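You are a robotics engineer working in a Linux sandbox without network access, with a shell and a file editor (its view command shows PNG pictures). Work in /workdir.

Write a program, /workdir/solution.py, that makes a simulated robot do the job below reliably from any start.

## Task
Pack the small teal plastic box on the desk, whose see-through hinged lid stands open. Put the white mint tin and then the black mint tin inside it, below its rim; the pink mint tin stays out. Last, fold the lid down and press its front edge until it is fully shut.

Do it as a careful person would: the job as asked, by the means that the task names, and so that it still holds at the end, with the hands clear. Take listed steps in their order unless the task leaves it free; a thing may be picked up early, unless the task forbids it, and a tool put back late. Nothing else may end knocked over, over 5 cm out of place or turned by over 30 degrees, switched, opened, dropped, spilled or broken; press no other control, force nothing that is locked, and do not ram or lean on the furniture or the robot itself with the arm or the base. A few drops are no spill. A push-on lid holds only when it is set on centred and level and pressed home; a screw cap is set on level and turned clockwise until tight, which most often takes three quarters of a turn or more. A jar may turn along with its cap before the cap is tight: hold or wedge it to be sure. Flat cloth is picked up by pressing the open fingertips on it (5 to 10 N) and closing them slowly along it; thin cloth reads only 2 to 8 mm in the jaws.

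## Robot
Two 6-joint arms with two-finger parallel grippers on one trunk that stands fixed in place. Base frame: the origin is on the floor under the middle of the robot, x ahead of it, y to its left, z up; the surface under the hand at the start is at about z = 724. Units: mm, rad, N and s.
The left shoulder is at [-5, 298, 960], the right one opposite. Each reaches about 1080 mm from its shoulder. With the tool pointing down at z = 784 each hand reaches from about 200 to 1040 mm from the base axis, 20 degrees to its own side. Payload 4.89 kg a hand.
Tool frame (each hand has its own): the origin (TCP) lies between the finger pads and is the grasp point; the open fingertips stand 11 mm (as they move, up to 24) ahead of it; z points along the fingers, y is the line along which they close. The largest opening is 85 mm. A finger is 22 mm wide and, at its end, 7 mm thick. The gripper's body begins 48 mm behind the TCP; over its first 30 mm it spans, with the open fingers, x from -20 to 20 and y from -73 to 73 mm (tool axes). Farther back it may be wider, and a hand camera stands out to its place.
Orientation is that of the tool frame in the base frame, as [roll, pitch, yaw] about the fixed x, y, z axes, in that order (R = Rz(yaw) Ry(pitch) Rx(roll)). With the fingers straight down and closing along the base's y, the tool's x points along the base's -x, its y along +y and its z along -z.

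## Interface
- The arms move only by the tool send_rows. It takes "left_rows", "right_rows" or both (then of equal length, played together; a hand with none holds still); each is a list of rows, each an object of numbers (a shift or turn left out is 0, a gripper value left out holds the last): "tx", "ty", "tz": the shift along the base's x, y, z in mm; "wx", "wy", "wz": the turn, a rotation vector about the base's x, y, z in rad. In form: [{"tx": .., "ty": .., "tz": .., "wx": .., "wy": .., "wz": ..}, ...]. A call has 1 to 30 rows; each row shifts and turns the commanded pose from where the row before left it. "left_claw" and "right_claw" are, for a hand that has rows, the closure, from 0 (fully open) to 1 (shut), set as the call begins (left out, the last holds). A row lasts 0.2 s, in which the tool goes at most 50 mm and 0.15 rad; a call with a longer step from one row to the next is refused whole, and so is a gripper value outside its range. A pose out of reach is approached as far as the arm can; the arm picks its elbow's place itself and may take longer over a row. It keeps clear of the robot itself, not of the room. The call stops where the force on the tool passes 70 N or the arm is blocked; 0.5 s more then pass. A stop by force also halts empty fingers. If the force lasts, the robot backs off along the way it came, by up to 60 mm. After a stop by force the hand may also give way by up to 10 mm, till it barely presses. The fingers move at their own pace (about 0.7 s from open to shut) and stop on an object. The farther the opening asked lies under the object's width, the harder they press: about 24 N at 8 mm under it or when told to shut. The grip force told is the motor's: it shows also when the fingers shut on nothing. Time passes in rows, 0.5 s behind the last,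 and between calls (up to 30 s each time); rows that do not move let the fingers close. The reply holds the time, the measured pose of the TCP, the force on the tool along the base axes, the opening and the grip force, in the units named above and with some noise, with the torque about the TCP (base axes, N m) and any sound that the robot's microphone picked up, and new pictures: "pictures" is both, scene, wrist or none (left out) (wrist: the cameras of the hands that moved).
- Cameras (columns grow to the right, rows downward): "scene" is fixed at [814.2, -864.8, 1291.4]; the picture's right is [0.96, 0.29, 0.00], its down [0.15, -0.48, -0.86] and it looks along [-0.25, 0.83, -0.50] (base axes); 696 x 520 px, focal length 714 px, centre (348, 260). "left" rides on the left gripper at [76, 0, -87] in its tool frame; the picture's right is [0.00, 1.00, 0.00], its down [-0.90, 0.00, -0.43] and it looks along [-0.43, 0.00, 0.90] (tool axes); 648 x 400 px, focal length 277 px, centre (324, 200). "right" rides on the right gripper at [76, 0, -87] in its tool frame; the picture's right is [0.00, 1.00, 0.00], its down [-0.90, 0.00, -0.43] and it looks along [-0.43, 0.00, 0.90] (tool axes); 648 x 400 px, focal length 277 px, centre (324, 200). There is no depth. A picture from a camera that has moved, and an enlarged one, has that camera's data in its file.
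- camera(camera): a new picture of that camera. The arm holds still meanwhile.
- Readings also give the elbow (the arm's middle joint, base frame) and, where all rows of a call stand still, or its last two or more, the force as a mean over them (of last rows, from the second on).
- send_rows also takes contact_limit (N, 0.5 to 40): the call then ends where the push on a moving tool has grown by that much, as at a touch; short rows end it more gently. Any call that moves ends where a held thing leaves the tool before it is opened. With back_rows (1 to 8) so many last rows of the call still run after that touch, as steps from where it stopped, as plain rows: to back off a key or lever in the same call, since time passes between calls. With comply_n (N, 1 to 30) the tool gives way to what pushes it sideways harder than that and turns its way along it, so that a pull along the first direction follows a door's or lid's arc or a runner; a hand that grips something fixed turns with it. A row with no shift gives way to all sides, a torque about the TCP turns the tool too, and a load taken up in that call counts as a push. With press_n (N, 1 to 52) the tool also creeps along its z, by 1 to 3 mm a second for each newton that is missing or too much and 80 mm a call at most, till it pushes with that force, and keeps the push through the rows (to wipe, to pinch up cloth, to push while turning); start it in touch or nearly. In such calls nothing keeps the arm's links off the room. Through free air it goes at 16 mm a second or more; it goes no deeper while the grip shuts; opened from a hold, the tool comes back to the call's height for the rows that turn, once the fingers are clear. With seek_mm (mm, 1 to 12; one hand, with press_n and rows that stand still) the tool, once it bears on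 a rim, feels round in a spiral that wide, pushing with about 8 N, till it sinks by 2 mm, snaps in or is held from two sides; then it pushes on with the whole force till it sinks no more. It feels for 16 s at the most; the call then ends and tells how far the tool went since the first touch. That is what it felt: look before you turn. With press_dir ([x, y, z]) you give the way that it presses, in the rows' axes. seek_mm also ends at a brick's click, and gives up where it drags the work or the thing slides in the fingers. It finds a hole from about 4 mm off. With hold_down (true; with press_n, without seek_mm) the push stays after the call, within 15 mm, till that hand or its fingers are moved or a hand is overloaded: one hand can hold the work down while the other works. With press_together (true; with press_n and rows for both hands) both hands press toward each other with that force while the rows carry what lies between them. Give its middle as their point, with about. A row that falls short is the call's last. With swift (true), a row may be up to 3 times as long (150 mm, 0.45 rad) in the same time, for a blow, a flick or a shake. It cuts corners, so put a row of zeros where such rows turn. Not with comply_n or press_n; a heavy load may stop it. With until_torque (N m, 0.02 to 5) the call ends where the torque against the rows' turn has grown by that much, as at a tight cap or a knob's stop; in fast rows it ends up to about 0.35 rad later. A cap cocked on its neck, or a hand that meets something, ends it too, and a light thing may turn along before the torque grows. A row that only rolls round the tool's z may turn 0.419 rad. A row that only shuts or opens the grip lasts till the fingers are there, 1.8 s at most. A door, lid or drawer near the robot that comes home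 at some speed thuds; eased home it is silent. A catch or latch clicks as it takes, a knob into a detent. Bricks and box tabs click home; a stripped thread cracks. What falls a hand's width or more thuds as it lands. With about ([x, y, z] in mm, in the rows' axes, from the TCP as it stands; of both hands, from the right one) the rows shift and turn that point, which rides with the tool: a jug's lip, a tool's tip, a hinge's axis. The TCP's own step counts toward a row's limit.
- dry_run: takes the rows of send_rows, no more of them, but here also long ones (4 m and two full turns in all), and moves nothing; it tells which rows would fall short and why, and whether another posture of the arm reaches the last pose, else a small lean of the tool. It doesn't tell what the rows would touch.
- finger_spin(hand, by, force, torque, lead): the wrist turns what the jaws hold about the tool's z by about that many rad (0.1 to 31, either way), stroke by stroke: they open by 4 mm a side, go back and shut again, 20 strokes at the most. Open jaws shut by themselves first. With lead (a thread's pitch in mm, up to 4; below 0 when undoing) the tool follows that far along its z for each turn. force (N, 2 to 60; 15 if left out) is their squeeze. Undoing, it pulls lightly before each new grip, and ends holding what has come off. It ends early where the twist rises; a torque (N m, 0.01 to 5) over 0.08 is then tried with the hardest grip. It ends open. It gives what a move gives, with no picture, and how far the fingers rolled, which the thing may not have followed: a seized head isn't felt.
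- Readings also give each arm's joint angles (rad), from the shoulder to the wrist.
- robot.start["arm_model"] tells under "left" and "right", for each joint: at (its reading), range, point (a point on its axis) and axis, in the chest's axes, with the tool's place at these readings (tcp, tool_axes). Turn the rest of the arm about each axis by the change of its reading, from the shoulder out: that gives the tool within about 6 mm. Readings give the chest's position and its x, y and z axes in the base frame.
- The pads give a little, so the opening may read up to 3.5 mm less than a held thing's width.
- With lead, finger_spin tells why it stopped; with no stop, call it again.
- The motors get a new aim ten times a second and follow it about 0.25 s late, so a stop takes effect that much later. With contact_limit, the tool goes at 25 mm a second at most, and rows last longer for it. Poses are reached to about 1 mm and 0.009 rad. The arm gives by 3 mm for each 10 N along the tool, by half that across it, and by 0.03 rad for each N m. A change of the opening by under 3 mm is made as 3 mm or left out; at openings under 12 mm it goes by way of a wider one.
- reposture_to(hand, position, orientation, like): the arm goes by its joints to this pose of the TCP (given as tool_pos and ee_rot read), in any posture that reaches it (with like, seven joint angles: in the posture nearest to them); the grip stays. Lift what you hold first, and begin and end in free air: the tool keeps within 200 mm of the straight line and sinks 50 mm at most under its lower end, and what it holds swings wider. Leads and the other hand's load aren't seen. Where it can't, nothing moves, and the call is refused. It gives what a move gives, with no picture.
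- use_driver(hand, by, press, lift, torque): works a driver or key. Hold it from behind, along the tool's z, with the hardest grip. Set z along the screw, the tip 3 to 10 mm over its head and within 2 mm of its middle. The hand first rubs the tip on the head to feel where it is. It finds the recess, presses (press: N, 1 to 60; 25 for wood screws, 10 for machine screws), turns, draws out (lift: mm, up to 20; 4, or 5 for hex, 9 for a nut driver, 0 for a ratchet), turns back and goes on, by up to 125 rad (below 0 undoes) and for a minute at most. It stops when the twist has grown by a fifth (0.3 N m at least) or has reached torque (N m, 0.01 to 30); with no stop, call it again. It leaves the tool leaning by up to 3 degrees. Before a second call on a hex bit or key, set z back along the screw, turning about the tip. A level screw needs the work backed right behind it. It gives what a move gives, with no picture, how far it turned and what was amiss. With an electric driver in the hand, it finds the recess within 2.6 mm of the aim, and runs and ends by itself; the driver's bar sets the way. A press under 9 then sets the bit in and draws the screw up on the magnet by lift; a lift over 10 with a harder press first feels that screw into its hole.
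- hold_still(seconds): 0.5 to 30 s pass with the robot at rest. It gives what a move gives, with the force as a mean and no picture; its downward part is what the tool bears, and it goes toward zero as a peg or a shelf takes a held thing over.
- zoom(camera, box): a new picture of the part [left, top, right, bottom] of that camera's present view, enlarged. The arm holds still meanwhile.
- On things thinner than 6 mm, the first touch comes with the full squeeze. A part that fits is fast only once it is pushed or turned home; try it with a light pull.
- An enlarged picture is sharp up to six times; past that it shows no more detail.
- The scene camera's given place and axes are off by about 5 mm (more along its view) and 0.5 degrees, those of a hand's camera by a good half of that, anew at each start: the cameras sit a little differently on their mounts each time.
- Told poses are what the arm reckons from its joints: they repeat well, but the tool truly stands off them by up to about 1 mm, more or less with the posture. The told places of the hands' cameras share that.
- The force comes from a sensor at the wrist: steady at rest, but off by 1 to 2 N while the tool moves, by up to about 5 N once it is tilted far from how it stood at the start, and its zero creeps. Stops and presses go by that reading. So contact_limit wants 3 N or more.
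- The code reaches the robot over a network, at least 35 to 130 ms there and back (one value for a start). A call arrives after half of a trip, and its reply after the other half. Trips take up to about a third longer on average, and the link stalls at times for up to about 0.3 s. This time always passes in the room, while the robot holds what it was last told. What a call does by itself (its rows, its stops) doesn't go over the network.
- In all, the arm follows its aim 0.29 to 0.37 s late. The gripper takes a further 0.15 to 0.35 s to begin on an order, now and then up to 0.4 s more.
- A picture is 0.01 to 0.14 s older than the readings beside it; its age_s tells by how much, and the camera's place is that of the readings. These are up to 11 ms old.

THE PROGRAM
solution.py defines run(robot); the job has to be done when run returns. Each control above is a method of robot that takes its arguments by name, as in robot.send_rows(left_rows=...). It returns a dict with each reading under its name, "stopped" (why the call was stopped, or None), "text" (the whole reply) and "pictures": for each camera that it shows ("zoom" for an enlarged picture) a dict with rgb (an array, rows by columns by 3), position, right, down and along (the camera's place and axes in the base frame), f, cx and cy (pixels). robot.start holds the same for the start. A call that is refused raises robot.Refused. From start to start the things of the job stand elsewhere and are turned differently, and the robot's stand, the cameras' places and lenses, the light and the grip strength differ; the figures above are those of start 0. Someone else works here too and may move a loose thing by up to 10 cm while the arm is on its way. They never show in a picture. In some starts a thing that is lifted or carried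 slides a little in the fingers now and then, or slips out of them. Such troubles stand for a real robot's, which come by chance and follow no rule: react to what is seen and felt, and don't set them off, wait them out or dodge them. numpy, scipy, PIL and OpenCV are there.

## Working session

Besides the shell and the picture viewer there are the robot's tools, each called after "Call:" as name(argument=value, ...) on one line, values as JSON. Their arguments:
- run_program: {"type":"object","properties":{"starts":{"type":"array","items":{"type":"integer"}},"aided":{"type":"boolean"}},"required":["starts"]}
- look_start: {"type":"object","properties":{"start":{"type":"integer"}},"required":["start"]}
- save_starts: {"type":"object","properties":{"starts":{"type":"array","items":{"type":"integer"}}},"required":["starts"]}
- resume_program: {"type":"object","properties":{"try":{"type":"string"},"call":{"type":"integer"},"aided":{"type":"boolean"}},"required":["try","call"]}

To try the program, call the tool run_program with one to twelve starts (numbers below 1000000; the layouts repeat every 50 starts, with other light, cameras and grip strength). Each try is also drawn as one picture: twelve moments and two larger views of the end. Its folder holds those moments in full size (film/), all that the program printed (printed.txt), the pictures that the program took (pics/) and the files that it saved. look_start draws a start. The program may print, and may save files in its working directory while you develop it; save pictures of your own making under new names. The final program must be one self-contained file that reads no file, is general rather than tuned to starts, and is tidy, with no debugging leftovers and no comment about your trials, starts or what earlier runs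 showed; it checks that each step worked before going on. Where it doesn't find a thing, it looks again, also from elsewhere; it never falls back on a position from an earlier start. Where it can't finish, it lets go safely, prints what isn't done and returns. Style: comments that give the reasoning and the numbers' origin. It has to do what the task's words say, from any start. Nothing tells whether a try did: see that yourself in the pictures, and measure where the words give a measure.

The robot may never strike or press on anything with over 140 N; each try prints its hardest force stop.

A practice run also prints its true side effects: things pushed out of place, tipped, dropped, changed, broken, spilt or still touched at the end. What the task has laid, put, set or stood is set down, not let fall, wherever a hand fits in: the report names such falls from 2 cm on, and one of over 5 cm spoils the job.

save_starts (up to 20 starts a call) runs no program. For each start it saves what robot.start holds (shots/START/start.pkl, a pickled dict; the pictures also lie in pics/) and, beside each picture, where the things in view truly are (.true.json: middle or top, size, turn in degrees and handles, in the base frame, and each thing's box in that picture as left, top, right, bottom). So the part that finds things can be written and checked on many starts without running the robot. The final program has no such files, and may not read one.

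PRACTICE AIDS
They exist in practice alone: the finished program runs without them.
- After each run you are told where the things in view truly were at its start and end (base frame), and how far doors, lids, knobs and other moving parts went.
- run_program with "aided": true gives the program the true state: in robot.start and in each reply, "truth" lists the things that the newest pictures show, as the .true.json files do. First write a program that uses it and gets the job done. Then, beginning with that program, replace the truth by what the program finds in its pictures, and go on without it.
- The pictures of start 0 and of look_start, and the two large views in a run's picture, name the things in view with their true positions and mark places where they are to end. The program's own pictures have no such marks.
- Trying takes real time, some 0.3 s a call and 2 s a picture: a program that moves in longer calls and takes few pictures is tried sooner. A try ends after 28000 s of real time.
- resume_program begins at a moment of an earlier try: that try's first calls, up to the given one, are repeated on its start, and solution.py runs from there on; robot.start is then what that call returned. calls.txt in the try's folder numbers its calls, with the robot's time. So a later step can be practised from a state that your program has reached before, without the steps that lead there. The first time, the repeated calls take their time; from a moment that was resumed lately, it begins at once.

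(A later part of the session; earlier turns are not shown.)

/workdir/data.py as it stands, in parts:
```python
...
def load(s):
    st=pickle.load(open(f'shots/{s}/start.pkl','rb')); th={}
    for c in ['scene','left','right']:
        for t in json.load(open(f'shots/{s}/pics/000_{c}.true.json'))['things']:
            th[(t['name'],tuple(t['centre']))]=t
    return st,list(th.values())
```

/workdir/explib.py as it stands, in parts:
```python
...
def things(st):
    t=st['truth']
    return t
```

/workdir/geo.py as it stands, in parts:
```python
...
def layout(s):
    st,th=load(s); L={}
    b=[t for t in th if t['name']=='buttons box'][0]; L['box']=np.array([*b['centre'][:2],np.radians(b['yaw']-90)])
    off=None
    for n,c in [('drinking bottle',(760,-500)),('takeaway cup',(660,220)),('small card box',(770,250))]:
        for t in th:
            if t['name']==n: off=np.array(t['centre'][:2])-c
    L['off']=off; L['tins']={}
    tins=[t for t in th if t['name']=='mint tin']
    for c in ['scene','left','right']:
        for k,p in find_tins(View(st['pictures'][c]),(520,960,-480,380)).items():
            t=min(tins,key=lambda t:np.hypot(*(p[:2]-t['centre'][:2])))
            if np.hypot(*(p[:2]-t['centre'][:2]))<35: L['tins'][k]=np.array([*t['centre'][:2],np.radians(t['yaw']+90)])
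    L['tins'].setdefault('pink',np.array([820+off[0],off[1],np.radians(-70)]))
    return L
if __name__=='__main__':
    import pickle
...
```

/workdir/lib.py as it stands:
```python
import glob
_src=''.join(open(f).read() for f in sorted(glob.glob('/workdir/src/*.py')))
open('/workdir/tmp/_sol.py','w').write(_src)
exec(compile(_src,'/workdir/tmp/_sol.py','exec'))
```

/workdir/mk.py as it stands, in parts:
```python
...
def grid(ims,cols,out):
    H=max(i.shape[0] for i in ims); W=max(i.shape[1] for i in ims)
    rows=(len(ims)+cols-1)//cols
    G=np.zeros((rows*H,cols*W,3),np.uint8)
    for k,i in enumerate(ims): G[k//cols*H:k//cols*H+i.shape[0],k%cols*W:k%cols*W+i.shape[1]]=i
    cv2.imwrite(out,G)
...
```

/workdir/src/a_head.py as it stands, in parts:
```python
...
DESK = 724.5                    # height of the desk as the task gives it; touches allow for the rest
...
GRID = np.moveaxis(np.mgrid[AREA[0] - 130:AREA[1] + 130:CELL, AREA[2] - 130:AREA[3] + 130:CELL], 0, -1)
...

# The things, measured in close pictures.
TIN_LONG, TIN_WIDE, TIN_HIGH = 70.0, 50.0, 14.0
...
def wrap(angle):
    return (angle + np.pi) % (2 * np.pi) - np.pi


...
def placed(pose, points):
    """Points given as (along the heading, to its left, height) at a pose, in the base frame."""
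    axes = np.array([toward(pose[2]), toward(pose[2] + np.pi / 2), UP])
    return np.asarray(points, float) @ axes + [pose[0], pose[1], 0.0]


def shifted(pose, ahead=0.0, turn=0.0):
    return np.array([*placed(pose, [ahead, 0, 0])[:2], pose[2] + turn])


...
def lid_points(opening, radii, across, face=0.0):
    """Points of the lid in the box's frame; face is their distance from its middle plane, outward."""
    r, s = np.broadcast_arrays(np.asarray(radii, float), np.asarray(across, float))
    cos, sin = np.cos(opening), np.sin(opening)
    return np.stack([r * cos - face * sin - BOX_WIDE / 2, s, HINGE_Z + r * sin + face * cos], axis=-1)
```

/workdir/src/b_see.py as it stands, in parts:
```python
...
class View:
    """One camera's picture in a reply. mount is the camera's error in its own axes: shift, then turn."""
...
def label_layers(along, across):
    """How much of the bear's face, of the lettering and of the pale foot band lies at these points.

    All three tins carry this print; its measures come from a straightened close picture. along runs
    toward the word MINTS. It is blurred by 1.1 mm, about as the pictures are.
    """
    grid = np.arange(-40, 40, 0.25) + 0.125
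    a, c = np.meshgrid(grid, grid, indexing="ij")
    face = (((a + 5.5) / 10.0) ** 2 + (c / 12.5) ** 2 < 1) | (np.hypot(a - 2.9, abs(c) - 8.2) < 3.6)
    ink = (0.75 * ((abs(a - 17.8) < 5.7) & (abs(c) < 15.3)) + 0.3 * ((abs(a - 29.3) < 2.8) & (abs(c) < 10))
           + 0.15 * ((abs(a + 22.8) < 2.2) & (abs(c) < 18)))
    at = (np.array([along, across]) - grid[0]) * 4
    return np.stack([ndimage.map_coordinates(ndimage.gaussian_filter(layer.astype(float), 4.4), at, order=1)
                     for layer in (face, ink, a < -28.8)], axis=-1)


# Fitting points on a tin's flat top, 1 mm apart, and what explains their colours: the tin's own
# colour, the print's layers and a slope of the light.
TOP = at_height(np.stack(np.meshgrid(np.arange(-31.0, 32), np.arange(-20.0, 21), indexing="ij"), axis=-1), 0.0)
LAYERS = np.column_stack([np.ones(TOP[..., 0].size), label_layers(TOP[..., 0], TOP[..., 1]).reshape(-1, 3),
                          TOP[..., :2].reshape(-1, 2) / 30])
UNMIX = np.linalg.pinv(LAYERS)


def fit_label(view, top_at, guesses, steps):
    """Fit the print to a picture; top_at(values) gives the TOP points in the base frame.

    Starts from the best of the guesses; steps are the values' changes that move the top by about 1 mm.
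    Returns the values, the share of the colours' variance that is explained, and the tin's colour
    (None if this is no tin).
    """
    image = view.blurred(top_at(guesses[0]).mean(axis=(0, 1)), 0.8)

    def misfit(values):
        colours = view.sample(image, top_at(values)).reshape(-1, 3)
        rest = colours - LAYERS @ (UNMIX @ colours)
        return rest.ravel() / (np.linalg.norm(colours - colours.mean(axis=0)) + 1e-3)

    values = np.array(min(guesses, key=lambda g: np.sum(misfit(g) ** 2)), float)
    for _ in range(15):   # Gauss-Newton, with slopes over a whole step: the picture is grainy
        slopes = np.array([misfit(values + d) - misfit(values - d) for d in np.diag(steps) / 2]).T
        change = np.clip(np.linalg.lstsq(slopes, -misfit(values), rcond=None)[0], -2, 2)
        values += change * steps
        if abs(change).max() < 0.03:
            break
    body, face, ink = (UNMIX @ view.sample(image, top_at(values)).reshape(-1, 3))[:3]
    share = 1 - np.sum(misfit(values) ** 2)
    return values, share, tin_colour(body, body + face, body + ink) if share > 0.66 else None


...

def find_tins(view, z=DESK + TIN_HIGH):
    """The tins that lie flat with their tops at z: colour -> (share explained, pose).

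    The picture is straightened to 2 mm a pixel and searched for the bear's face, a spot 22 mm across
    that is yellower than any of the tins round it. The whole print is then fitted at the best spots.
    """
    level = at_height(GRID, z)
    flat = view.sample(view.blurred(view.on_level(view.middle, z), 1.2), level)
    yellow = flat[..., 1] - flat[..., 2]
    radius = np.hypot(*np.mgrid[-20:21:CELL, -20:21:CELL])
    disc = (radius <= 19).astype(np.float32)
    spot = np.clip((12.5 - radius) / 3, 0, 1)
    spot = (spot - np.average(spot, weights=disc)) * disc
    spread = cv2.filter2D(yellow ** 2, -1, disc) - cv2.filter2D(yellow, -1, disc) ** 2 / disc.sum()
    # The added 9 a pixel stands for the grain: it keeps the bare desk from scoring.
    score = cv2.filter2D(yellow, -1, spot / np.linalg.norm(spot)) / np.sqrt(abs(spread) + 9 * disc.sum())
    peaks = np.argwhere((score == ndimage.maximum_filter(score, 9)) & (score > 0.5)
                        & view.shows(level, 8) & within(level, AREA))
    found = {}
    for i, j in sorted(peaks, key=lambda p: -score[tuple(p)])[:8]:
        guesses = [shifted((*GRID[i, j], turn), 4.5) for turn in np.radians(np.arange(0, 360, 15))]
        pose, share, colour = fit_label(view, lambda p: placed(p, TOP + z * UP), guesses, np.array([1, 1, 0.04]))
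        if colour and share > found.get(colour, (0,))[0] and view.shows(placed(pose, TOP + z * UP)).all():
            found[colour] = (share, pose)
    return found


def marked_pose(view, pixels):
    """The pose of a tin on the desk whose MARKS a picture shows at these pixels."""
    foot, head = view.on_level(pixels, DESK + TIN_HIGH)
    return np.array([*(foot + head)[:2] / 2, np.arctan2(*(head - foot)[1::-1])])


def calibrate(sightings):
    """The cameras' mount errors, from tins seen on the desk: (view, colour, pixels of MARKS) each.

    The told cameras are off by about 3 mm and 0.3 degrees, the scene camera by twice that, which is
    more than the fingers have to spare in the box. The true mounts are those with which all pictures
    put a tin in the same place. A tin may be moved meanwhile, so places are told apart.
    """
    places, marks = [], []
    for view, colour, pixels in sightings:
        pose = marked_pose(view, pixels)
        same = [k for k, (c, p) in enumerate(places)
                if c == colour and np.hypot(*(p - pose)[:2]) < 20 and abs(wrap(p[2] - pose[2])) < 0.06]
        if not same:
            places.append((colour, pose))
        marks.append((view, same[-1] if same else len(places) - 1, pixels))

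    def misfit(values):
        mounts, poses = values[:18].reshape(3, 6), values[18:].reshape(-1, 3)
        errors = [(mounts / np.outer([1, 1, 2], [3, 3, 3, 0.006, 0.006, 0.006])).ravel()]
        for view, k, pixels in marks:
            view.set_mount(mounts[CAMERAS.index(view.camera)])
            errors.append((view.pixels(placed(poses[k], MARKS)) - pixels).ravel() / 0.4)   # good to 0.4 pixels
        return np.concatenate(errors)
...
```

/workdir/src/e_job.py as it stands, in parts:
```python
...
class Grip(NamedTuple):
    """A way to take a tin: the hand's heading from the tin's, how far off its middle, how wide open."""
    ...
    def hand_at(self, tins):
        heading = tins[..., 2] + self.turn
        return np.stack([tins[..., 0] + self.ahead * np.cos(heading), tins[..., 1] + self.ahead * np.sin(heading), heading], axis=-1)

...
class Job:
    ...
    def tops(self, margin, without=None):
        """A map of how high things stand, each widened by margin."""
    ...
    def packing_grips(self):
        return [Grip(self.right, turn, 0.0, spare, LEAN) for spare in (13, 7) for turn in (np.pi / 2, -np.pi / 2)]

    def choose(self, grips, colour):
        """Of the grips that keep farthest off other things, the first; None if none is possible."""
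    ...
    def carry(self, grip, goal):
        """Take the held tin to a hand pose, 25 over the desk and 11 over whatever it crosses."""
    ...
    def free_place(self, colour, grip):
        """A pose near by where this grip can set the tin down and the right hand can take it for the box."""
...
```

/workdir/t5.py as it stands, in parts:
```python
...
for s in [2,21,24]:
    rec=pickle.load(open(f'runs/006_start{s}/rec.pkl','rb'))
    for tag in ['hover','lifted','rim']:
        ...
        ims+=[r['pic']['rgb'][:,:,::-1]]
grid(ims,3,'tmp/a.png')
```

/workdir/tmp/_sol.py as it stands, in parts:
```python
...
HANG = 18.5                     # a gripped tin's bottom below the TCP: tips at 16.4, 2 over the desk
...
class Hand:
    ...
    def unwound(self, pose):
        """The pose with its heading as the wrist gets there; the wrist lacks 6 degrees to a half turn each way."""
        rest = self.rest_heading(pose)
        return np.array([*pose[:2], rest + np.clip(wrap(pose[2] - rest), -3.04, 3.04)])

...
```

```bash
cd /workdir && ls runs && cut -c1-250 runs/008_start0/log.txt | head -110
```

```text
003_start0
004_start0
005_start0
006_start17
006_start2
006_start21
006_start24
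006_start5
006_start9
007_start17
007_start5
007_start9
008_start0
1 left 12 {} t 3.1 [419.2, 449.5, 1049.9] [-3.138, 0.002, 3.141] F [-0.5, -0.2, 0.6] w 85.2 0.1 j6 -0.466 
2 right 13 {} t 6.6 [720.3, -329.5, 949.6] [-3.14, 0.0, 1.572] F [0.3, 0.1, 0.2] w 85.2 0.0 j6 1.503 
3 camera [('tin', [690.0, -30.0, 732.0], -54.0, 0, None), ('box', [674.0, -328.0, 745.0], 14.0, 0, None), ('tin', [784.0, -150.0, 732.0], -148.0, 0, None), ('lid', [663.0, -284.0, 808.0], None, None, 100.0), ('tin', [820.0, 0.0, 732.0], -160.0, 0, No
4 right 13 {} t 9.9 [679.4, -330.0, 949.7] [3.14, 0.0, -3.14] F [0.9, -0.4, -0.2] w 85.2 0.0 j6 -0.073 
5 camera [('tin', [690.0, -30.0, 732.0], -54.0, 0, None), ('box', [674.0, -328.0, 745.0], 14.0, 0, None), ('tin', [784.0, -150.0, 732.0], -148.0, 0, None), ('lid', [663.0, -284.0, 808.0], None, None, 100.0), ('tin', [820.0, 0.0, 732.0], -160.0, 0, No
6 right 13 {} t 13.3 [720.4, -229.6, 949.6] [3.142, -0.002, -1.571] F [0.2, -0.3, -0.2] w 85.2 0.1 j6 -1.485 
7 camera [('tin', [690.0, -30.0, 732.0], -54.0, 0, None), ('box', [674.0, -328.0, 745.0], 14.0, 0, None), ('tin', [784.0, -150.0, 732.0], -148.0, 0, None), ('lid', [663.0, -284.0, 808.0], None, None, 100.0), ('tin', [820.0, 0.0, 732.0], -160.0, 0, No
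8 right 7 {} t 16.4 [720.4, 38.9, 949.7] [3.14, -0.002, -1.572] F [0.0, 0.0, 0.7] w 85.2 0.1 j6 -1.129 
9 camera [('tin', [690.0, -30.0, 732.0], -54.0, 0, None), ('box', [674.0, -328.0, 745.0], 14.0, 0, None), ('tin', [784.0, -150.0, 732.0], -148.0, 0, None), ('lid', [663.0, -284.0, 808.0], None, None, 100.0), ('tin', [820.0, 0.0, 732.0], -160.0, 0, No
10 right 13 {} t 20.7 [679.8, 79.7, 949.9] [-3.138, 0.0, 3.142] F [0.8, -0.4, 0.1] w 85.2 0.0 j6 0.511 
11 camera [('tin', [690.0, -30.0, 732.0], -54.0, 0, None), ('box', [674.0, -328.0, 745.0], 14.0, 0, None), ('tin', [784.0, -150.0, 732.0], -148.0, 0, None), ('lid', [663.0, -284.0, 808.0], None, None, 100.0), ('tin', [820.0, 0.0, 732.0], -160.0, 0, N
12 right 13 {} t 24.1 [720.0, -21.0, 949.7] [-3.14, 0.0, 1.569] F [0.2, -0.2, 0.2] w 85.2 0.1 j6 1.941 
13 camera [('tin', [690.0, -30.0, 732.0], -54.0, 0, None), ('box', [674.0, -328.0, 745.0], 14.0, 0, None), ('tin', [784.0, -150.0, 732.0], -148.0, 0, None), ('lid', [663.0, -284.0, 808.0], None, None, 100.0), ('tin', [820.0, 0.0, 732.0], -160.0, 0, N
  == note_tins ({'pink', 'black', 'white'}, {'white': [690.1, -30.2, 35.6], 'pink': [820.5, -0.3, -70.0], 'black': [784.3, -150.5, -57.8]})
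  == survey ('box', [674.4, -328.5, -75.5], 'lid', 102, (np.float64(0.7), np.int64(318), np.float64(0.0)), {'right': ([-1.0, -1.8, -0.7], [-0.17, -0.07, 0.13]), 'left': ([-0.4, 0.6, 0.7], [0.05, 0.03, -0.23]), 'scene': ([0.8, 0.9, -0.5], [-0.44, 0.25
  == choose ('white', ('right', -1.57, 0.0, 13.0, 0.1))
14 right 30 {'right_claw': 0.02} t 32.9 [691.3, -29.2, 918.7] [-3.14, 0.11, -0.95] F [0.9, -0.3, 0.0] w 85.2 0.2 j6 -1.855 
15 right 3 {'right_claw': 0.02} t 34.2 [691.2, -29.0, 825.0] [-3.14, 0.11, -0.951] F [0.6, -0.4, 0.2] w 85.2 0.0 j6 -1.855 
16 camera [('tin', [690.0, -30.0, 732.0], -54.0, 0, None), ('box', [674.0, -328.0, 745.0], 14.0, 0, None), ('tin', [784.0, -150.0, 732.0], -148.0, 0, None), ('lid', [663.0, -284.0, 808.0], None, None, 100.0), ('tin', [820.0, 0.0, 732.0], -160.0, 0, N
  == note_tins ({'pink', 'white'}, {'pink': [819.6, -0.2, -70.0], 'black': [784.3, -150.5, -57.8], 'white': [690.2, -30.2, 35.9]})
17 right 1 {} t 35.6 [690.9, -30.0, 804.8] [3.14, 0.101, -0.942] F [0.6, 0.1, 0.5] w 85.2 0.0 j6 -1.861 
18 right 19 {'contact_limit': 4.0} t 39.5 [691.4, -29.3, 750.3] [-3.139, 0.1, -0.942] F [0.0, 0.1, 1.5] w 85.2 0.3 j6 -1.861 ['stopped in row 17 (right hand): the force on the tool changed by as much as was asked; the']
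19 right 5 {} t 41.3 [690.4, -29.6, 949.3] [-3.141, 0.101, -0.942] F [0.4, 0.1, -0.2] w 85.2 0.0 j6 -1.861 
20 right 3 {'right_claw': 0.0} t 42.6 [690.5, -29.5, 949.0] [3.14, 0.101, -0.942] F [0.5, -0.1, -0.7] w 85.2 0.1 j6 -1.861 
21 camera [('tin', [735.0, 12.0, 732.0], -55.0, 0, None), ('box', [674.0, -328.0, 745.0], 14.0, 0, None), ('tin', [784.0, -150.0, 732.0], -148.0, 0, None), ('lid', [663.0, -284.0, 808.0], None, None, 100.0), ('tin', [820.0, 0.0, 732.0], -160.0, 0, No
  == note_tins ({'pink', 'white'}, {'pink': [820.1, -0.1, -70.2], 'black': [784.3, -150.5, -57.8], 'white': [735.1, 12.1, 34.8]})
  == choose ('white', ('right', 1.57, 0.0, 13.0, 0.1))
22 right 29 {'right_claw': 0.02} t 49.7 [736.1, 12.8, 824.5] [3.141, 0.108, 2.182] F [-0.1, 0.0, 0.2] w 85.2 0.2 j6 1.393 
23 camera [('tin', [735.0, 12.0, 732.0], -55.0, 0, None), ('box', [674.0, -328.0, 745.0], 14.0, 0, None), ('tin', [784.0, -150.0, 732.0], -148.0, 0, None), ('lid', [663.0, -284.0, 808.0], None, None, 100.0), ('tin', [820.0, 0.0, 732.0], -160.0, 0, No
  == note_tins ({'black', 'white'}, {'pink': [820.1, -0.1, -70.2], 'black': [784.0, -150.1, -58.3], 'white': [734.8, 12.0, 35.3]})
24 right 1 {} t 51.1 [735.1, 12.4, 804.3] [3.14, 0.108, 2.182] F [0.0, 0.0, 0.1] w 85.2 0.1 j6 1.393 
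25 right 19 {'contact_limit': 4.0} t 55.6 [735.6, 12.5, 739.7] [-3.141, 0.107, 2.191] F [-0.9, 0.1, 8.4] w 77.1 6.6 j6 1.384 ['stopped in row 19 (right hand): the force on the tool changed by as much as was asked; the']
26 right 1 {} t 57.2 [734.7, 12.3, 742.2] [-3.141, 0.107, 2.191] F [0.5, -0.1, 0.1] w 84.0 0.0 j6 1.384 
27 camera [('tin', [735.0, 12.0, 732.0], -55.0, 0, None), ('box', [674.0, -328.0, 745.0], 14.0, 0, None), ('tin', [784.0, -150.0, 732.0], -148.0, 0, None), ('lid', [663.0, -284.0, 808.0], None, None, 100.0), ('tin', [820.0, 0.0, 732.0], -160.0, 0, No
  == note_tins ({'white'}, {'pink': [820.1, -0.1, -70.2], 'black': [784.0, -150.1, -58.3], 'white': [735.2, 11.8, 35.3]})
28 right 3 {'right_claw': 0.32} t 59.4 [734.7, 12.3, 742.4] [3.14, 0.107, 2.191] F [0.4, -0.5, 0.5] w 69.9 23.6 j6 1.384 
29 right 30 {} t 66.3 [688.0, -215.1, 875.7] [3.142, 0.105, -1.48] F [0.7, 0.2, -0.1] w 69.9 23.4 j6 -1.59 
30 right 6 {} t 68.3 [676.1, -331.8, 877.4] [3.138, 0.105, -1.328] F [0.6, -0.2, -0.4] w 69.9 24.3 j6 -1.929 
31 camera [('tin', [676.0, -331.0, 861.0], 104.0, 2, None), ('box', [674.0, -328.0, 745.0], 14.0, 0, None), ('tin', [784.0, -150.0, 732.0], -148.0, 0, None), ('lid', [663.0, -284.0, 808.0], None, None, 100.0), ('tin', [820.0, 0.0, 732.0], -160.0, 0, 
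  == follow_box ([674.4, -327.7, -75.8], [0.53, 79.0, 0.0])
  == slide_in_grip [8.2, 10.2, -4.3, 0.78]
32 right 1 {} t 69.3 [673.9, -325.3, 878.8] [3.138, 0.103, -1.319] F [0.1, -0.4, -0.2] w 69.9 23.8 j6 -1.927 
33 right 30 {'contact_limit': 4.0} t 76.1 [673.9, -325.0, 758.9] [-3.137, 0.105, -1.318] F [0.8, 0.0, 0.1] w 69.9 23.5 j6 -1.929 
34 right 5 {'contact_limit': 4.0} t 77.3 [673.3, -325.1, 753.1] [-3.137, 0.105, -1.318] F [0.5, 0.0, 0.5] w 69.9 23.8 j6 -1.929 ['stopped in row 4 (right hand): the force on the tool changed by as much as was asked; the ']
35 right 3 {'right_claw': 0.13} t 79.0 [673.3, -325.2, 753.2] [-3.137, 0.105, -1.32] F [0.1, -0.1, 0.3] w 74.1 0.1 j6 -1.929 
36 right 5 {} t 80.8 [673.6, -325.1, 795.1] [3.14, 0.103, -1.319] F [0.1, -0.2, -0.4] w 74.1 0.1 j6 -1.927 
37 right 4 {} t 82.3 [673.6, -325.1, 950.4] [-3.142, 0.103, -1.319] F [0.1, -0.4, 0.2] w 74.1 0.1 j6 -1.927 
38 right 1 {} t 83.2 [665.9, -293.3, 949.1] [-3.14, 0.004, -1.319] F [0.4, 0.1, 0.1] w 74.1 0.0 j6 -1.836 
39 camera [('tin', [674.0, -324.0, 736.0], 105.0, 0, None), ('box', [674.0, -328.0, 745.0], 14.0, 0, None), ('tin', [784.0, -150.0, 732.0], -148.0, 0, None), ('lid', [663.0, -284.0, 808.0], None, None, 100.0), ('tin', [820.0, 0.0, 732.0], -160.0, 0, 
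  == follow_box ([674.8, -328.4, -75.7], [1.0, 125.0, 0.0])
  == note_tins (set(), {'pink': [820.1, -0.1, -70.2], 'black': [784.0, -150.1, -58.3]})
  == lies_in_box ('white', np.True_)
  == choose ('black', ('right', -1.57, 0.0, 13.0, 0.1))
40 right 14 {'right_claw': 0.02} t 87.2 [783.8, -151.1, 824.5] [3.14, 0.103, -2.593] F [0.5, -0.1, 0.1] w 83.1 0.1 j6 -0.379 
41 camera [('tin', [674.0, -324.0, 736.0], 105.0, 0, None), ('box', [674.0, -328.0, 745.0], 14.0, 0, None), ('tin', [784.0, -150.0, 732.0], -148.0, 0, None), ('lid', [663.0, -284.0, 808.0], None, None, 100.0), ('tin', [820.0, 0.0, 732.0], -160.0, 0, 
  == note_tins ({'black'}, {'pink': [820.1, -0.1, -70.2], 'black': [784.3, -150.5, -58.4]})
42 right 1 {} t 88.6 [784.5, -150.8, 804.6] [3.14, 0.103, -2.593] F [0.0, -0.1, 0.7] w 83.1 0.1 j6 -0.379 
43 right 19 {'contact_limit': 4.0} t 93.1 [784.8, -150.8, 737.4] [3.141, 0.103, -2.593] F [-0.1, 0.5, 1.3] w 83.1 0.5 j6 -0.377 ['stopped in row 19 (right hand): the force on the tool changed by as much as was asked; the']
44 right 1 {} t 94.0 [784.5, -151.0, 743.1] [3.14, 0.103, -2.593] F [0.4, 0.0, -0.1] w 83.1 0.1 j6 -0.379 
45 camera [('tin', [674.0, -324.0, 736.0], 105.0, 0, None), ('box', [674.0, -328.0, 745.0], 14.0, 0, None), ('tin', [784.0, -150.0, 732.0], -148.0, 0, None), ('lid', [663.0, -284.0, 808.0], None, None, 100.0), ('tin', [820.0, 0.0, 732.0], -160.0, 0, 
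  == note_tins ({'black'}, {'pink': [820.1, -0.1, -70.2], 'black': [784.1, -150.3, -58.3]})
46 right 3 {'right_claw': 0.32} t 96.3 [784.6, -151.0, 743.3] [3.14, 0.104, -2.593] F [0.3, 0.1, 0.3] w 69.9 24.1 j6 -0.379 
47 right 28 {} t 102.8 [676.4, -331.2, 796.6] [3.14, 0.103, -1.318] F [0.8, 0.0, 0.1] w 69.9 23.6 j6 -1.937 
48 camera [('tin', [674.0, -324.0, 736.0], 105.0, 0, None), ('box', [674.0, -328.0, 745.0], 14.0, 0, None), ('tin', [676.0, -331.0, 780.0], -75.0, 2, None), ('lid', [663.0, -284.0, 808.0], None, None, 100.0), ('tin', [820.0, 0.0, 732.0], -160.0, 0, N
  == follow_box ([673.9, -327.7, -75.8], [0.38, 91.0, 0.0])
  == slide_in_grip [-1.7, 7.2, 3.5, 0.91]
49 right 1 {} t 103.9 [674.5, -331.5, 795.9] [-3.136, 0.103, -1.318] F [0.8, 0.0, -0.2] w 69.9 23.9 j6 -1.939 
50 right 11 {'contact_limit': 4.0} t 106.5 [675.0, -331.3, 766.6] [-3.136, 0.103, -1.326] F [0.9, 0.3, 1.3] w 69.9 23.2 j6 -1.93 ['stopped in row 10 (right hand): the force on the tool changed by as much as was asked; the']
51 right 3 {'right_claw': 0.13} t 108.0 [675.0, -331.3, 766.6] [-3.136, 0.103, -1.326] F [0.6, -0.3, 0.6] w 74.1 0.0 j6 -1.93 
52 right 3 {} t 109.3 [674.8, -331.6, 794.7] [3.138, 0.103, -1.326] F [0.6, -0.1, 0.0] w 74.1 0.1 j6 -1.929 
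53 right 4 {} t 110.8 [674.7, -331.6, 949.3] [-3.14, 0.11, -1.326] F [0.5, -0.2, -0.2] w 74.1 0.1 j6 -1.932 
54 right 1 {} t 111.7 [665.0, -294.0, 949.4] [-3.14, -0.003, -1.321] F [0.3, -0.2, 0.6] w 74.1 0.2 j6 -1.833 
55 camera [('tin', [674.0, -324.0, 736.0], 105.0, 0, None), ('box', [674.0, -328.0, 745.0], 14.0, 0, None), ('tin', [675.0, -332.0, 750.0], -76.0, 0, None), ('lid', [663.0, -284.0, 808.0], None, None, 100.0), ('tin', [820.0, 0.0, 732.0], -160.0, 0, N
  == follow_box ([674.7, -328.1, -75.9], [1.0, 124.0, 0.0])
  == note_tins (set(), {'pink': [820.1, -0.1, -70.2]})
  == lies_in_box ('black', np.True_)
Traceback (most recent call last):
  File "solution.py", line 907, in run
    try: _run(p)
         ~~~~^^^
  File "solution.py", line 854, in run
    job.shut_lid()
    ~~~~~~~~~~~~^^
  File "solution.py", line 886, in g
    try: r = f(self, *a, **k)
             ~^^^^^^^^^^^^^^^
  File "solution.py", line 826, in shut_lid
    arc = self.lid_arc()
  File "solution.py", line 813, in lid_arc
    edge = placed(self.box, lid_points(np.radians(np.arange(122, 9, -8)), 72, 0, face=LID_THICK / 2))
                            ~~~~~~~~~~^^^^^^^^^^^^^^^^^^^^^^^^^^^^^^^^^^^^^^^^^^^^^^^^^^^^^^^^^^^^^^
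  File "solution.py", line 79, in lid_points
    return np.stack([r * cos - face * sin - BOX_WIDE / 2, s, HINGE_Z + r * sin + face * cos], axis=-1)
           ~~~~~~~~^^^^^^^^^^^^^^^^^^^^^^^^^^^^^^^^^^^^^^^^^^^^^^^^^^^^^^^^^^^^^^^^^^^^^^^^^^^^^^^^^^^
ValueError: all input arrays must have the same shape

cpu 6.455063948
```

```bash
cd /workdir && python3 - <<'E'
p='/workdir/src/a_head.py'; s=open(p).read()
s=s.replace('''    r, s = np.broadcast_arrays(np.asarray(radii, float), np.asarray(across, float))
''','''    opening, r, s = np.broadcast_arrays(opening, radii, across)
''')
open(p,'w').write(s)
E
cat > t8.py <<'E'
from lib import *; import pickle,sys; from mk import grid
d=pickle.load(open(sys.argv[1]+'/rec.pkl','rb')); rec=dict(d['rec'])
ims=[]
for n in map(int,sys.argv[2:]):
    ims.append(list(rec[n]['pictures'].values())[0]['rgb'][:,:,::-1].copy())
m=np.repeat((d['clutter']*255).astype(np.uint8)[...,None],3,2)
th={t['name']:t for n,r in d['rec'] for t in (r.get('truth') or [])}
c=lambda x,y:(int((y-GRID[0,0,1])/2),int((x-GRID[0,0,0])/2))
for n,r in (('drinking bottle',34),('takeaway cup',46),('small card box',50)):
    if n in th: cv2.circle(m,c(*th[n]['centre'][:2]),r//2,(0,0,255),1)
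if 'laptop' in th:
    x,y=th['laptop']['centre'][:2]; cv2.rectangle(m,c(x-110,y-160),c(x+110,y+160),(0,0,255),1)
ims.append(m); grid(ims,3,'tmp/a.png')
E
python3 t8.py runs/008_start0 31 48 27 39 55
```

```text
(no output)
```

View /workdir/tmp/a.png

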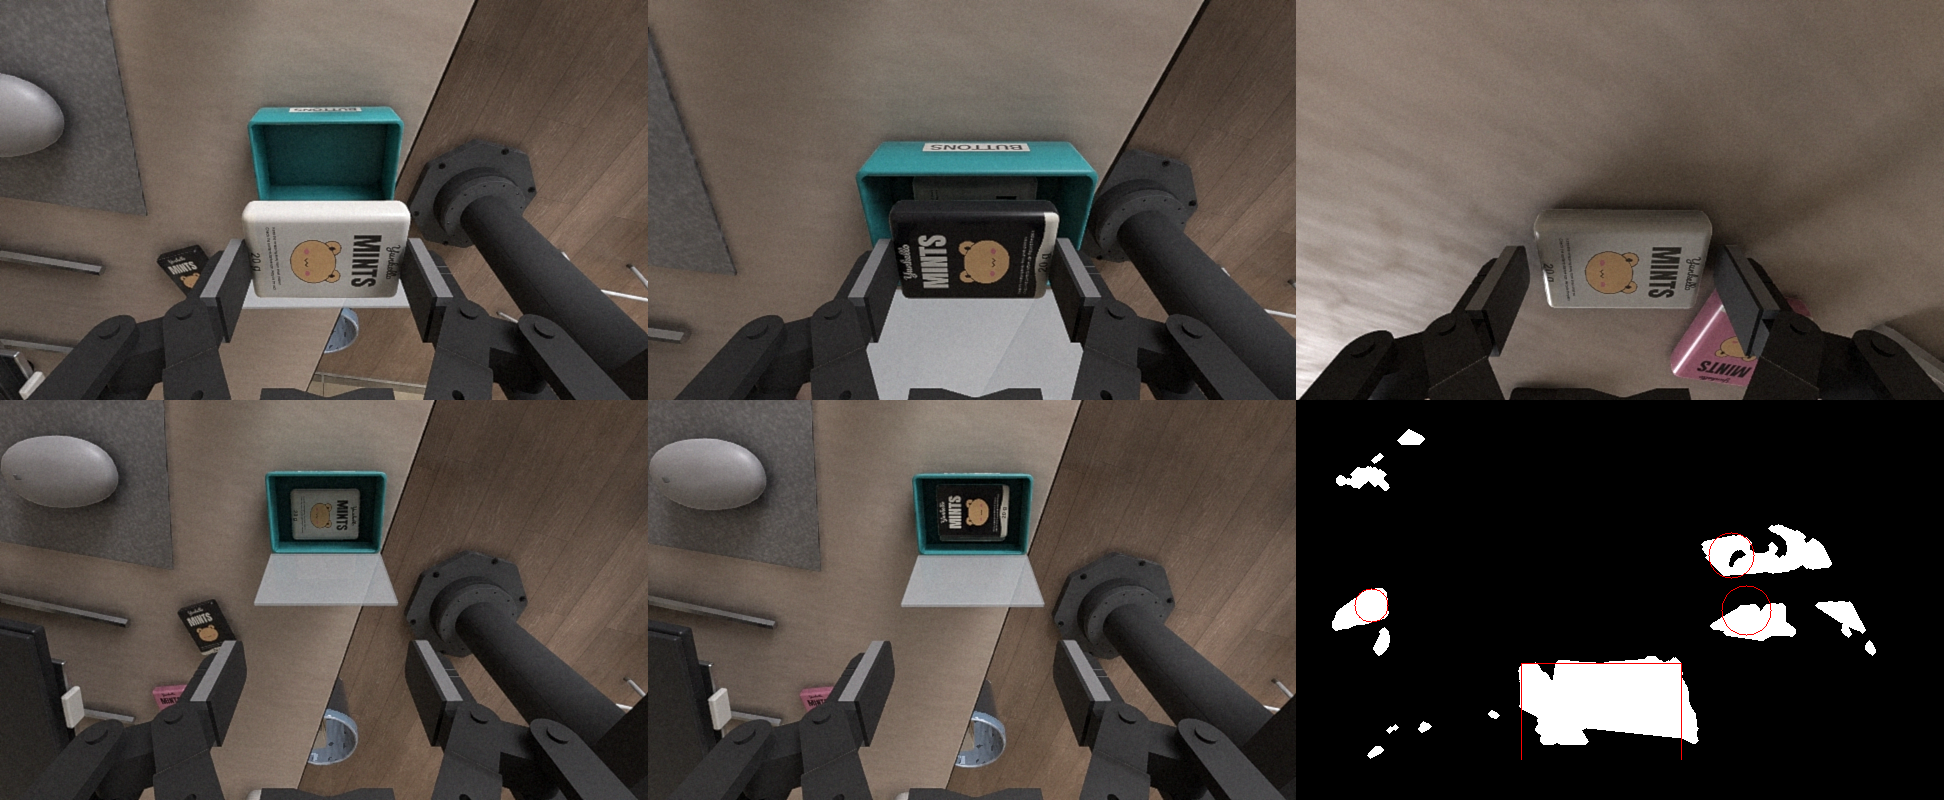

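```bash
cd /workdir && cat > t9.py <<'E'
from lib import *; import pickle,sys
d=pickle.load(open('runs/008_start0/rec.pkl','rb')); rec=dict(d['rec'])
for n,(x,y,z,heading) in ((31,(676.1,-331.8,877.4,-1.328)),(48,(676.4,-331.2,796.6,-1.318))):
    view=View(rec[n],'right',d['mounts']['right']); print(view.position-[x,y,z], rec[n]['pictures']['right']['age_s'])
    def top_at(values, turn, points=TOP):
        ahead, down, tilt = values
        held = Rotation.from_euler("ZY", [0, tilt]).apply(placed((0, 0, turn), points).reshape(-1, 3)).reshape(points.shape)
        return placed((x, y, heading), held + [ahead, 0, z - HANG + TIN_HIGH - down])
    for turn in (np.pi/2,-np.pi/2):
        for g in [(0,0,0),(0,5,0),(5,10,0),(10,10,0),(-5,5,0)]:
            v,s,c=fit_label(view, lambda v: top_at(v, turn), [g], np.array([1, 1, 0.05])); print(n,round(turn,1),g,v.round(2),round(s,3),c)
E
python3 t9.py
```

```text
[ 21.90861443 -84.31948787  79.36620318] 0.043
31 1.6 (0, 0, 0) [-15.25   8.28  -0.07] 0.593 None
31 1.6 (0, 5, 0) [-6.44 10.11 -0.06] 0.296 None
31 1.6 (5, 10, 0) [ 7.7  13.64 -0.18] 0.731 None
31 1.6 (10, 10, 0) [ 3.98 24.03 -0.36] 0.822 None
31 1.6 (-5, 5, 0) [-15.17   9.35  -0.02] 0.571 None
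31 -1.6 (0, 0, 0) [-9.58  6.85  0.06] 0.661 white
31 -1.6 (0, 5, 0) [-2.44  7.73  0.05] 0.724 white
31 -1.6 (5, 10, 0) [ 8.01 10.1  -0.06] 0.778 white
31 -1.6 (10, 10, 0) [ 9.29 12.82 -0.29] 0.806 None
31 -1.6 (-5, 5, 0) [-8.36  6.88  0.11] 0.639 None
[ 22.93148928 -84.20524847  79.06880552] 0.025
48 1.6 (0, 0, 0) [-1.7   7.19  0.06] 0.913 black
48 1.6 (0, 5, 0) [-1.68  7.17  0.06] 0.911 black
48 1.6 (5, 10, 0) [ 0.82  9.13 -0.22] 0.623 None
48 1.6 (10, 10, 0) [10.94  8.16  0.06] 0.295 None
48 1.6 (-5, 5, 0) [-1.68  7.15  0.06] 0.909 black
48 -1.6 (0, 0, 0) [ 7.53 -7.    0.59] 0.567 None
48 -1.6 (0, 5, 0) [ 6.39 -1.9  -0.06] 0.164 None
48 -1.6 (5, 10, 0) [-4.59 22.51  0.08] 0.348 None
48 -1.6 (10, 10, 0) [ 1.85 20.52  0.38] 0.324 None
48 -1.6 (-5, 5, 0) [ 5.98 -6.02  0.35] 0.522 None
```

```bash
cd /workdir && python3 - <<'E'
p='/workdir/src/b_see.py'; s=open(p).read()
s=s.replace('''UNMIX = np.linalg.pinv(LAYERS)
''','''UNMIX = np.linalg.pinv(LAYERS)
PLAIN = np.linalg.qr(LAYERS[:, [0, 4, 5]])[0]   # what a surface without print explains
''')
s=s.replace('''(np.linalg.norm(colours - colours.mean(axis=0)) + 1e-3)''','''(np.linalg.norm(colours - PLAIN @ (PLAIN.T @ colours)) + 1e-3)''')
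s=s.replace("the share of the colours' variance that is explained","the share of the pattern that the print explains")
s=s.replace("mean(axis=(0, 1)), 0.8)","mean(axis=(0, 1)), 1.1)").replace("if share > 0.66 else","if share > SHARE else").replace("# Fitting points","SHARE = 0.4\n# Fitting points")
s=s.replace("4.4), at","5.2), at").replace("blurred by 1.1 mm","blurred by 1.3 mm")
open(p,'w').write(s)
E
python3 t9.py; cat > t3.py <<'E'
from lib import *; from data import load; import time,collections,pickle,glob
LL=pickle.load(open('tmp/layouts.pkl','rb'))
sh=collections.defaultdict(list); t0=time.time()
def check(tag,v,tins):
    for k,(s,p) in find_tins(v).items():
        e=min(np.hypot(*(p[:2]-t[:2])) for t in tins.values()); t=tins[k]
        ok=np.hypot(*(p[:2]-t[:2]))<25 and abs(wrap(p[2]-t[2]))<.12
        sh[v.camera=='scene',k,ok].append(s)
        if not ok and s>.5: print('false',tag,k,p.round(1),round(s,2),round(e))
for s in range(40):
    st,th=load(s)
    for c in ['scene','left','right']: check((s,c),View(st,c,np.zeros(6)),LL[s]['tins'])
for f in sorted(glob.glob('runs/006*/rec.pkl')):
    s=int(f.split('start')[1].split('/')[0])
    for r in pickle.load(open(f,'rb'))[:4]: check((s,r['tag']),View(dict(pictures=dict(right=r['pic'])),'right',np.zeros(6)),LL[s]['tins'])
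for k in sorted(sh): print(k,len(sh[k]),np.percentile(sh[k],[0,5,25,50,100]).round(2))
print((time.time()-t0)/144)
E
python3 t3.py
```

```text
[ 21.90861443 -84.31948787  79.36620318] 0.043
31 1.6 (0, 0, 0) [-2.07  0.6  -0.36] 0.223 None
31 1.6 (0, 5, 0) [-1.65  5.98 -0.05] 0.054 None
31 1.6 (5, 10, 0) [8.27 7.22 0.02] 0.111 None
31 1.6 (10, 10, 0) [10.59  8.81 -0.19] 0.099 None
31 1.6 (-5, 5, 0) [-6.89  5.17 -0.28] 0.18 None
31 -1.6 (0, 0, 0) [-2.7   7.87  0.06] 0.671 white
31 -1.6 (0, 5, 0) [-2.63  7.89  0.05] 0.67 white
31 -1.6 (5, 10, 0) [ 6.89  6.37 -0.28] 0.554 white
31 -1.6 (10, 10, 0) [ 9.29  6.27 -0.19] 0.458 white
31 -1.6 (-5, 5, 0) [-2.62  7.84  0.06] 0.668 white
[ 22.93148928 -84.20524847  79.06880552] 0.025
48 1.6 (0, 0, 0) [-1.88  7.47  0.06] 0.931 black
48 1.6 (0, 5, 0) [-1.87  7.44  0.06] 0.929 black
48 1.6 (5, 10, 0) [-1.87  7.45  0.06] 0.929 black
48 1.6 (10, 10, 0) [12.13  6.24 -0.28] 0.173 None
48 1.6 (-5, 5, 0) [-1.83  7.39  0.06] 0.928 black
48 -1.6 (0, 0, 0) [-0.68 -2.17 -0.03] 0.251 None
48 -1.6 (0, 5, 0) [ 7.66 -3.35 -0.08] 0.181 None
48 -1.6 (5, 10, 0) [11.48  4.36 -0.21] 0.122 None
48 -1.6 (10, 10, 0) [11.91  8.9  -0.36] 0.158 None
48 -1.6 (-5, 5, 0) [-0.35 -2.08 -0.05] 0.239 None
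false (20, 'right') white [ 825.3 -382.5    4.8] 0.6 195
false (22, 'scene') pink [848.1  74.1   5.1] 0.86 37
false (22, 'scene') white [714.2 126.5   3.8] 0.85 34
(False, 'black', np.True_) 67 [0.63 0.89 0.92 0.93 0.95]
(False, 'pink', np.True_) 64 [0.75 0.79 0.81 0.84 0.89]
(False, 'white', np.False_) 1 [0.6 0.6 0.6 0.6 0.6]
(False, 'white', np.True_) 66 [0.77 0.78 0.82 0.85 0.9 ]
(True, 'black', np.True_) 40 [0.85 0.9  0.93 0.93 0.95]
(True, 'pink', np.False_) 1 [0.86 0.86 0.86 0.86 0.86]
(True, 'pink', np.True_) 29 [0.63 0.75 0.82 0.83 0.87]
(True, 'white', np.False_) 3 [0.41 0.41 0.41 0.42 0.85]
(True, 'white', np.True_) 37 [0.8  0.81 0.83 0.84 0.86]
0.0841745071940952
```

```bash
cd /workdir && python3 - <<'E'
p='/workdir/src/b_see.py'; s=open(p).read()
s=s.replace("SHARE = 0.4\n","").replace(" if share > SHARE else None","")
s=s.replace('''def find_tins(view, z=DESK + TIN_HIGH):
    """The tins that lie flat with their tops at z: colour -> (share explained, pose).
''','''def find_tins(view, z=DESK + TIN_HIGH, least=0.62):
    """The tins that lie flat with their tops at z: colour -> (share explained, pose).
''')
s=s.replace('''The whole print is then fitted at the best spots.
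''','''The whole print is then fitted at the best spots.
    It explains 0.75 and more on a tin, somewhat less from very close, and under 0.6 on other things.
''')
s=s.replace("found.get(colour, (0,))[0]","found.get(colour, (least,))[0]")
s=s.replace('''    for view, colour, pixels in sightings:
        pose = marked_pose(view, pixels)
        same = [k for k, (c, p) in enumerate(places)
                if c == colour and np.hypot(*(p - pose)[:2]) < 20 and abs(wrap(p[2] - pose[2])) < 0.06]
''','''    for view, colour, pixels in sorted(sightings, key=lambda sighting: sighting[0].camera == "scene"):
        pose = marked_pose(view, pixels)
        apart = 60 if view.camera == "scene" else 20   # it looks from afar and at a slant
        same = [k for k, (c, p) in enumerate(places)
                if c == colour and np.hypot(*(p - pose)[:2]) < apart and abs(wrap(p[2] - pose[2])) < apart / 300]
''')
s=s.replace("same[-1] if same","same[0] if same")
open(p,'w').write(s)
E
cat > t10.py <<'E'
from lib import *; from data import load; import pickle,time,sys; from mk import grid
LL=pickle.load(open('tmp/layouts.pkl','rb'))
class R:
    Refused=KeyError
def make(s):
    r=R(); r.start=load(s)[0]; j=Job(r); L=LL[s]; j.box=L['box'].copy(); j.lid=np.radians(100); j.tins={k:v.copy() for k,v in L['tins'].items()}
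    g=GRID-L['off']; x,y=g[...,0],g[...,1]
    j.clutter=(np.hypot(x-760,y+500)<37)|(np.hypot(x-660,y-220)<49)|((x>872)&(abs(y+40)<163))
    places=np.array([j.box,*j.tins.values()]); j.ground=np.column_stack([places.min(0),places.max(0)])[:2].ravel()
    return j
def plan(j,colour,ims,tag):
    out=[]
    for h in (j.right,j.left): h.go=lambda st,step=0,h=h:(out.append(np.array(st)),setattr(h,'aim',np.array(st)[-1])); h.width=lambda:100
    for it in range(2):
        tin,goal=j.tins[colour],j.right.unwound(j.box)
        grip=j.choose(sorted(j.packing_grips(),key=lambda g:(-g.spare,abs(j.right.unwound(g.hand_at(tin))-goal)[2])),colour); place=None
        if grip is None:
            grip=j.choose([Grip(hand,turn*np.pi/2,ahead,spare,0.0) for ahead in (0,-12,12) for spare in (11,7) for hand in (j.right,j.left) for turn in range(4)],colour)
            if grip is None: print(tag,'NO GRIP'); return
            try: place=j.free_place(colour,grip)
            except Trouble: print(tag,'NO PLACE'); return
        grip.hand.aim=np.array([*grip.hand.unwound(grip.hand_at(tin)),743,grip.lean]); del j.tins[colour]
        t0=time.time(); j.carry(grip,shifted(j.box,4) if place is None else grip.hand_at(place)); r=out[-1]
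        ln=np.linalg.norm(np.diff(r[:,:2],axis=0),axis=1).sum()
        if place is not None or r[:,3].max()>797 or r[:,0].min()<j.ground[0]-25:
            print(tag,grip.hand.side,np.round(grip[1:],1),'place',None if place is None else place.round(1),'from',tin.round(1),'len',round(ln),'rows',len(r),'turn',round(r[-1,2]-r[0,2],1),'maxz',round(r[:,3].max()),'minx',round(r[:,0].min()-j.ground[0]),round(time.time()-t0,2))
            m=cv2.cvtColor(np.clip((j.tops(2)-700)*1.2,0,255).astype(np.uint8),cv2.COLOR_GRAY2BGR)
            c=lambda p:(int((p[1]-GRID[0,0,1])/2),int((p[0]-GRID[0,0,0])/2))
            for q in r: cv2.line(m,c(q),c(shifted(q,40)),(0,255,0) if q[3]<797 else (0,0,255),1); cv2.circle(m,c(q),2,(255,255,0),-1)
            cv2.putText(m,str(tag),(90,80),0,.6,(255,255,255)); ims.append(m[60:300,80:500])
        if place is None: return
        j.tins[colour]=place
if __name__=='__main__':
    ims=[]
    for s in range(40):
        j=make(s)
        for colour in ('white','black'): plan(j,colour,ims,(s,colour))
    grid(ims[:20],4,'tmp/a.png')
E
python3 t10.py
```

```text
(0, 'white') right [-1.6  0.  13.   0.1] place None from [ 6.9e+02 -3.0e+01  6.0e-01] len 303 rows 15 turn -0.4 maxz 880 minx 1 0.23
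(1, 'white') right [ 1.6  0.  13.   0.1] place None from [ 770.  -140.     2.5] len 402 rows 23 turn 0.8 maxz 802 minx 1 0.18
(2, 'white') right [ 1.6  0.  13.   0.1] place None from [757.    1.    2.4] len 299 rows 16 turn -0.9 maxz 799 minx -4 0.2
(2, 'black') right [ 1.6  0.  13.   0.1] place None from [645.  -29.    1.1] len 212 rows 11 turn 0.5 maxz 800 minx -4 0.19
(3, 'white') right [-1.6  0.  13.   0.1] place None from [ 7.04e+02  1.34e+02 -2.00e-01] len 402 rows 21 turn -1.4 maxz 799 minx -4 0.18
(3, 'black') NO GRIP
(6, 'white') right [ 1.6  0.  13.   0.1] place None from [716.  145.    2.2] len 232 rows 12 turn 0.6 maxz 880 minx 84 0.19
(11, 'white') right [-1.6  0.   7.   0.1] place None from [ 7.2e+02  9.0e+01 -2.0e-01] len 294 rows 19 turn 1.7 maxz 801 minx 100 0.16
(13, 'black') right [-1.6  0.  13.   0.1] place None from [ 793.  -178.     4.5] len 222 rows 18 turn -2.8 maxz 889 minx 106 0.19
(14, 'white') right [ 1.6  0.  13.   0.1] place None from [ 7.05e+02  1.11e+02 -6.00e-01] len 184 rows 18 turn 3.4 maxz 880 minx -1 0.2
(15, 'white') right [-1.6  0.  13.   0.1] place None from [739.   31.    4.4] len 288 rows 15 turn 0.8 maxz 880 minx -4 0.19
(15, 'black') right [-1.6  0.  13.   0.1] place None from [ 816.  -168.     4.2] len 145 rows 9 turn 1.0 maxz 880 minx -4 0.22
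(16, 'white') right [-1.6  0.  13.   0.1] place None from [ 6.31e+02  1.86e+02 -6.00e-01] len 396 rows 25 turn -3.9 maxz 851 minx 0 0.19
(16, 'black') right [ 1.6  0.  13.   0.1] place None from [762.  -51.    1.4] len 138 rows 14 turn -2.7 maxz 846 minx 129 0.19
(17, 'white') right [ 1.6  0.  13.   0.1] place None from [623.   74.    3.3] len 359 rows 18 turn 0.2 maxz 880 minx 0 0.19
(17, 'black') right [ 1.6  0.  13.   0.1] place None from [706.  -42.    3.3] len 230 rows 12 turn 0.1 maxz 880 minx 83 0.18
(18, 'white') right [ 1.6  0.  13.   0.1] place None from [695.   35.    2.5] len 534 rows 26 turn 1.0 maxz 846 minx 0 0.19
(18, 'black') right [-1.6  0.  13.   0.1] place None from [775.  -70.   -1.2] len 414 rows 22 turn 1.6 maxz 846 minx 30 0.19
(19, 'white') right [-1.6  0.  13.   0.1] place None from [648.  49.   0.] len 305 rows 16 turn 0.8 maxz 880 minx 0 0.2
(19, 'black') right [ 1.6  0.  13.   0.1] place None from [735. -47.   2.] len 257 rows 18 turn 1.9 maxz 832 minx 79 0.19
(20, 'white') right [ 1.6  0.  13.   0.1] place None from [ 7.15e+02  1.20e+02 -1.00e-01] len 445 rows 22 turn -1.4 maxz 846 minx 0 0.19
(20, 'black') right [-1.6  0.  13.   0.1] place None from [ 773.  -195.     3.2] len 276 rows 18 turn -1.6 maxz 804 minx 58 0.22
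(23, 'white') NO PLACE
(26, 'black') right [-1.6  0.  13.   0.1] place None from [650.   23.    1.3] len 479 rows 24 turn -1.0 maxz 799 minx 0 0.19
(28, 'black') right [ 1.6  0.  13.   0.1] place None from [671.  -99.    3.3] len 309 rows 16 turn 1.0 maxz 832 minx 0 0.2
(29, 'white') right [ 1.6  0.  13.   0.1] place None from [633.  -15.    4.4] len 332 rows 17 turn -0.7 maxz 880 minx 0 0.19
(31, 'white') right [ 1.6  0.  13.   0.1] place None from [644.   80.    2.8] len 312 rows 18 turn 2.0 maxz 846 minx 0 0.19
(31, 'black') NO GRIP
(33, 'white') right [ 1.6  0.  13.   0.1] place None from [627.  127.    3.1] len 401 rows 20 turn 0.6 maxz 880 minx 0 0.19
(33, 'black') right [ 1.6  0.  13.   0.1] place None from [691.  -42.    3.6] len 222 rows 12 turn 0.2 maxz 880 minx 64 0.2
(35, 'white') right [-1.6  0.  13.   0.1] place None from [653.  -31.    3.2] len 232 rows 22 turn 4.5 maxz 798 minx 0 0.18
```

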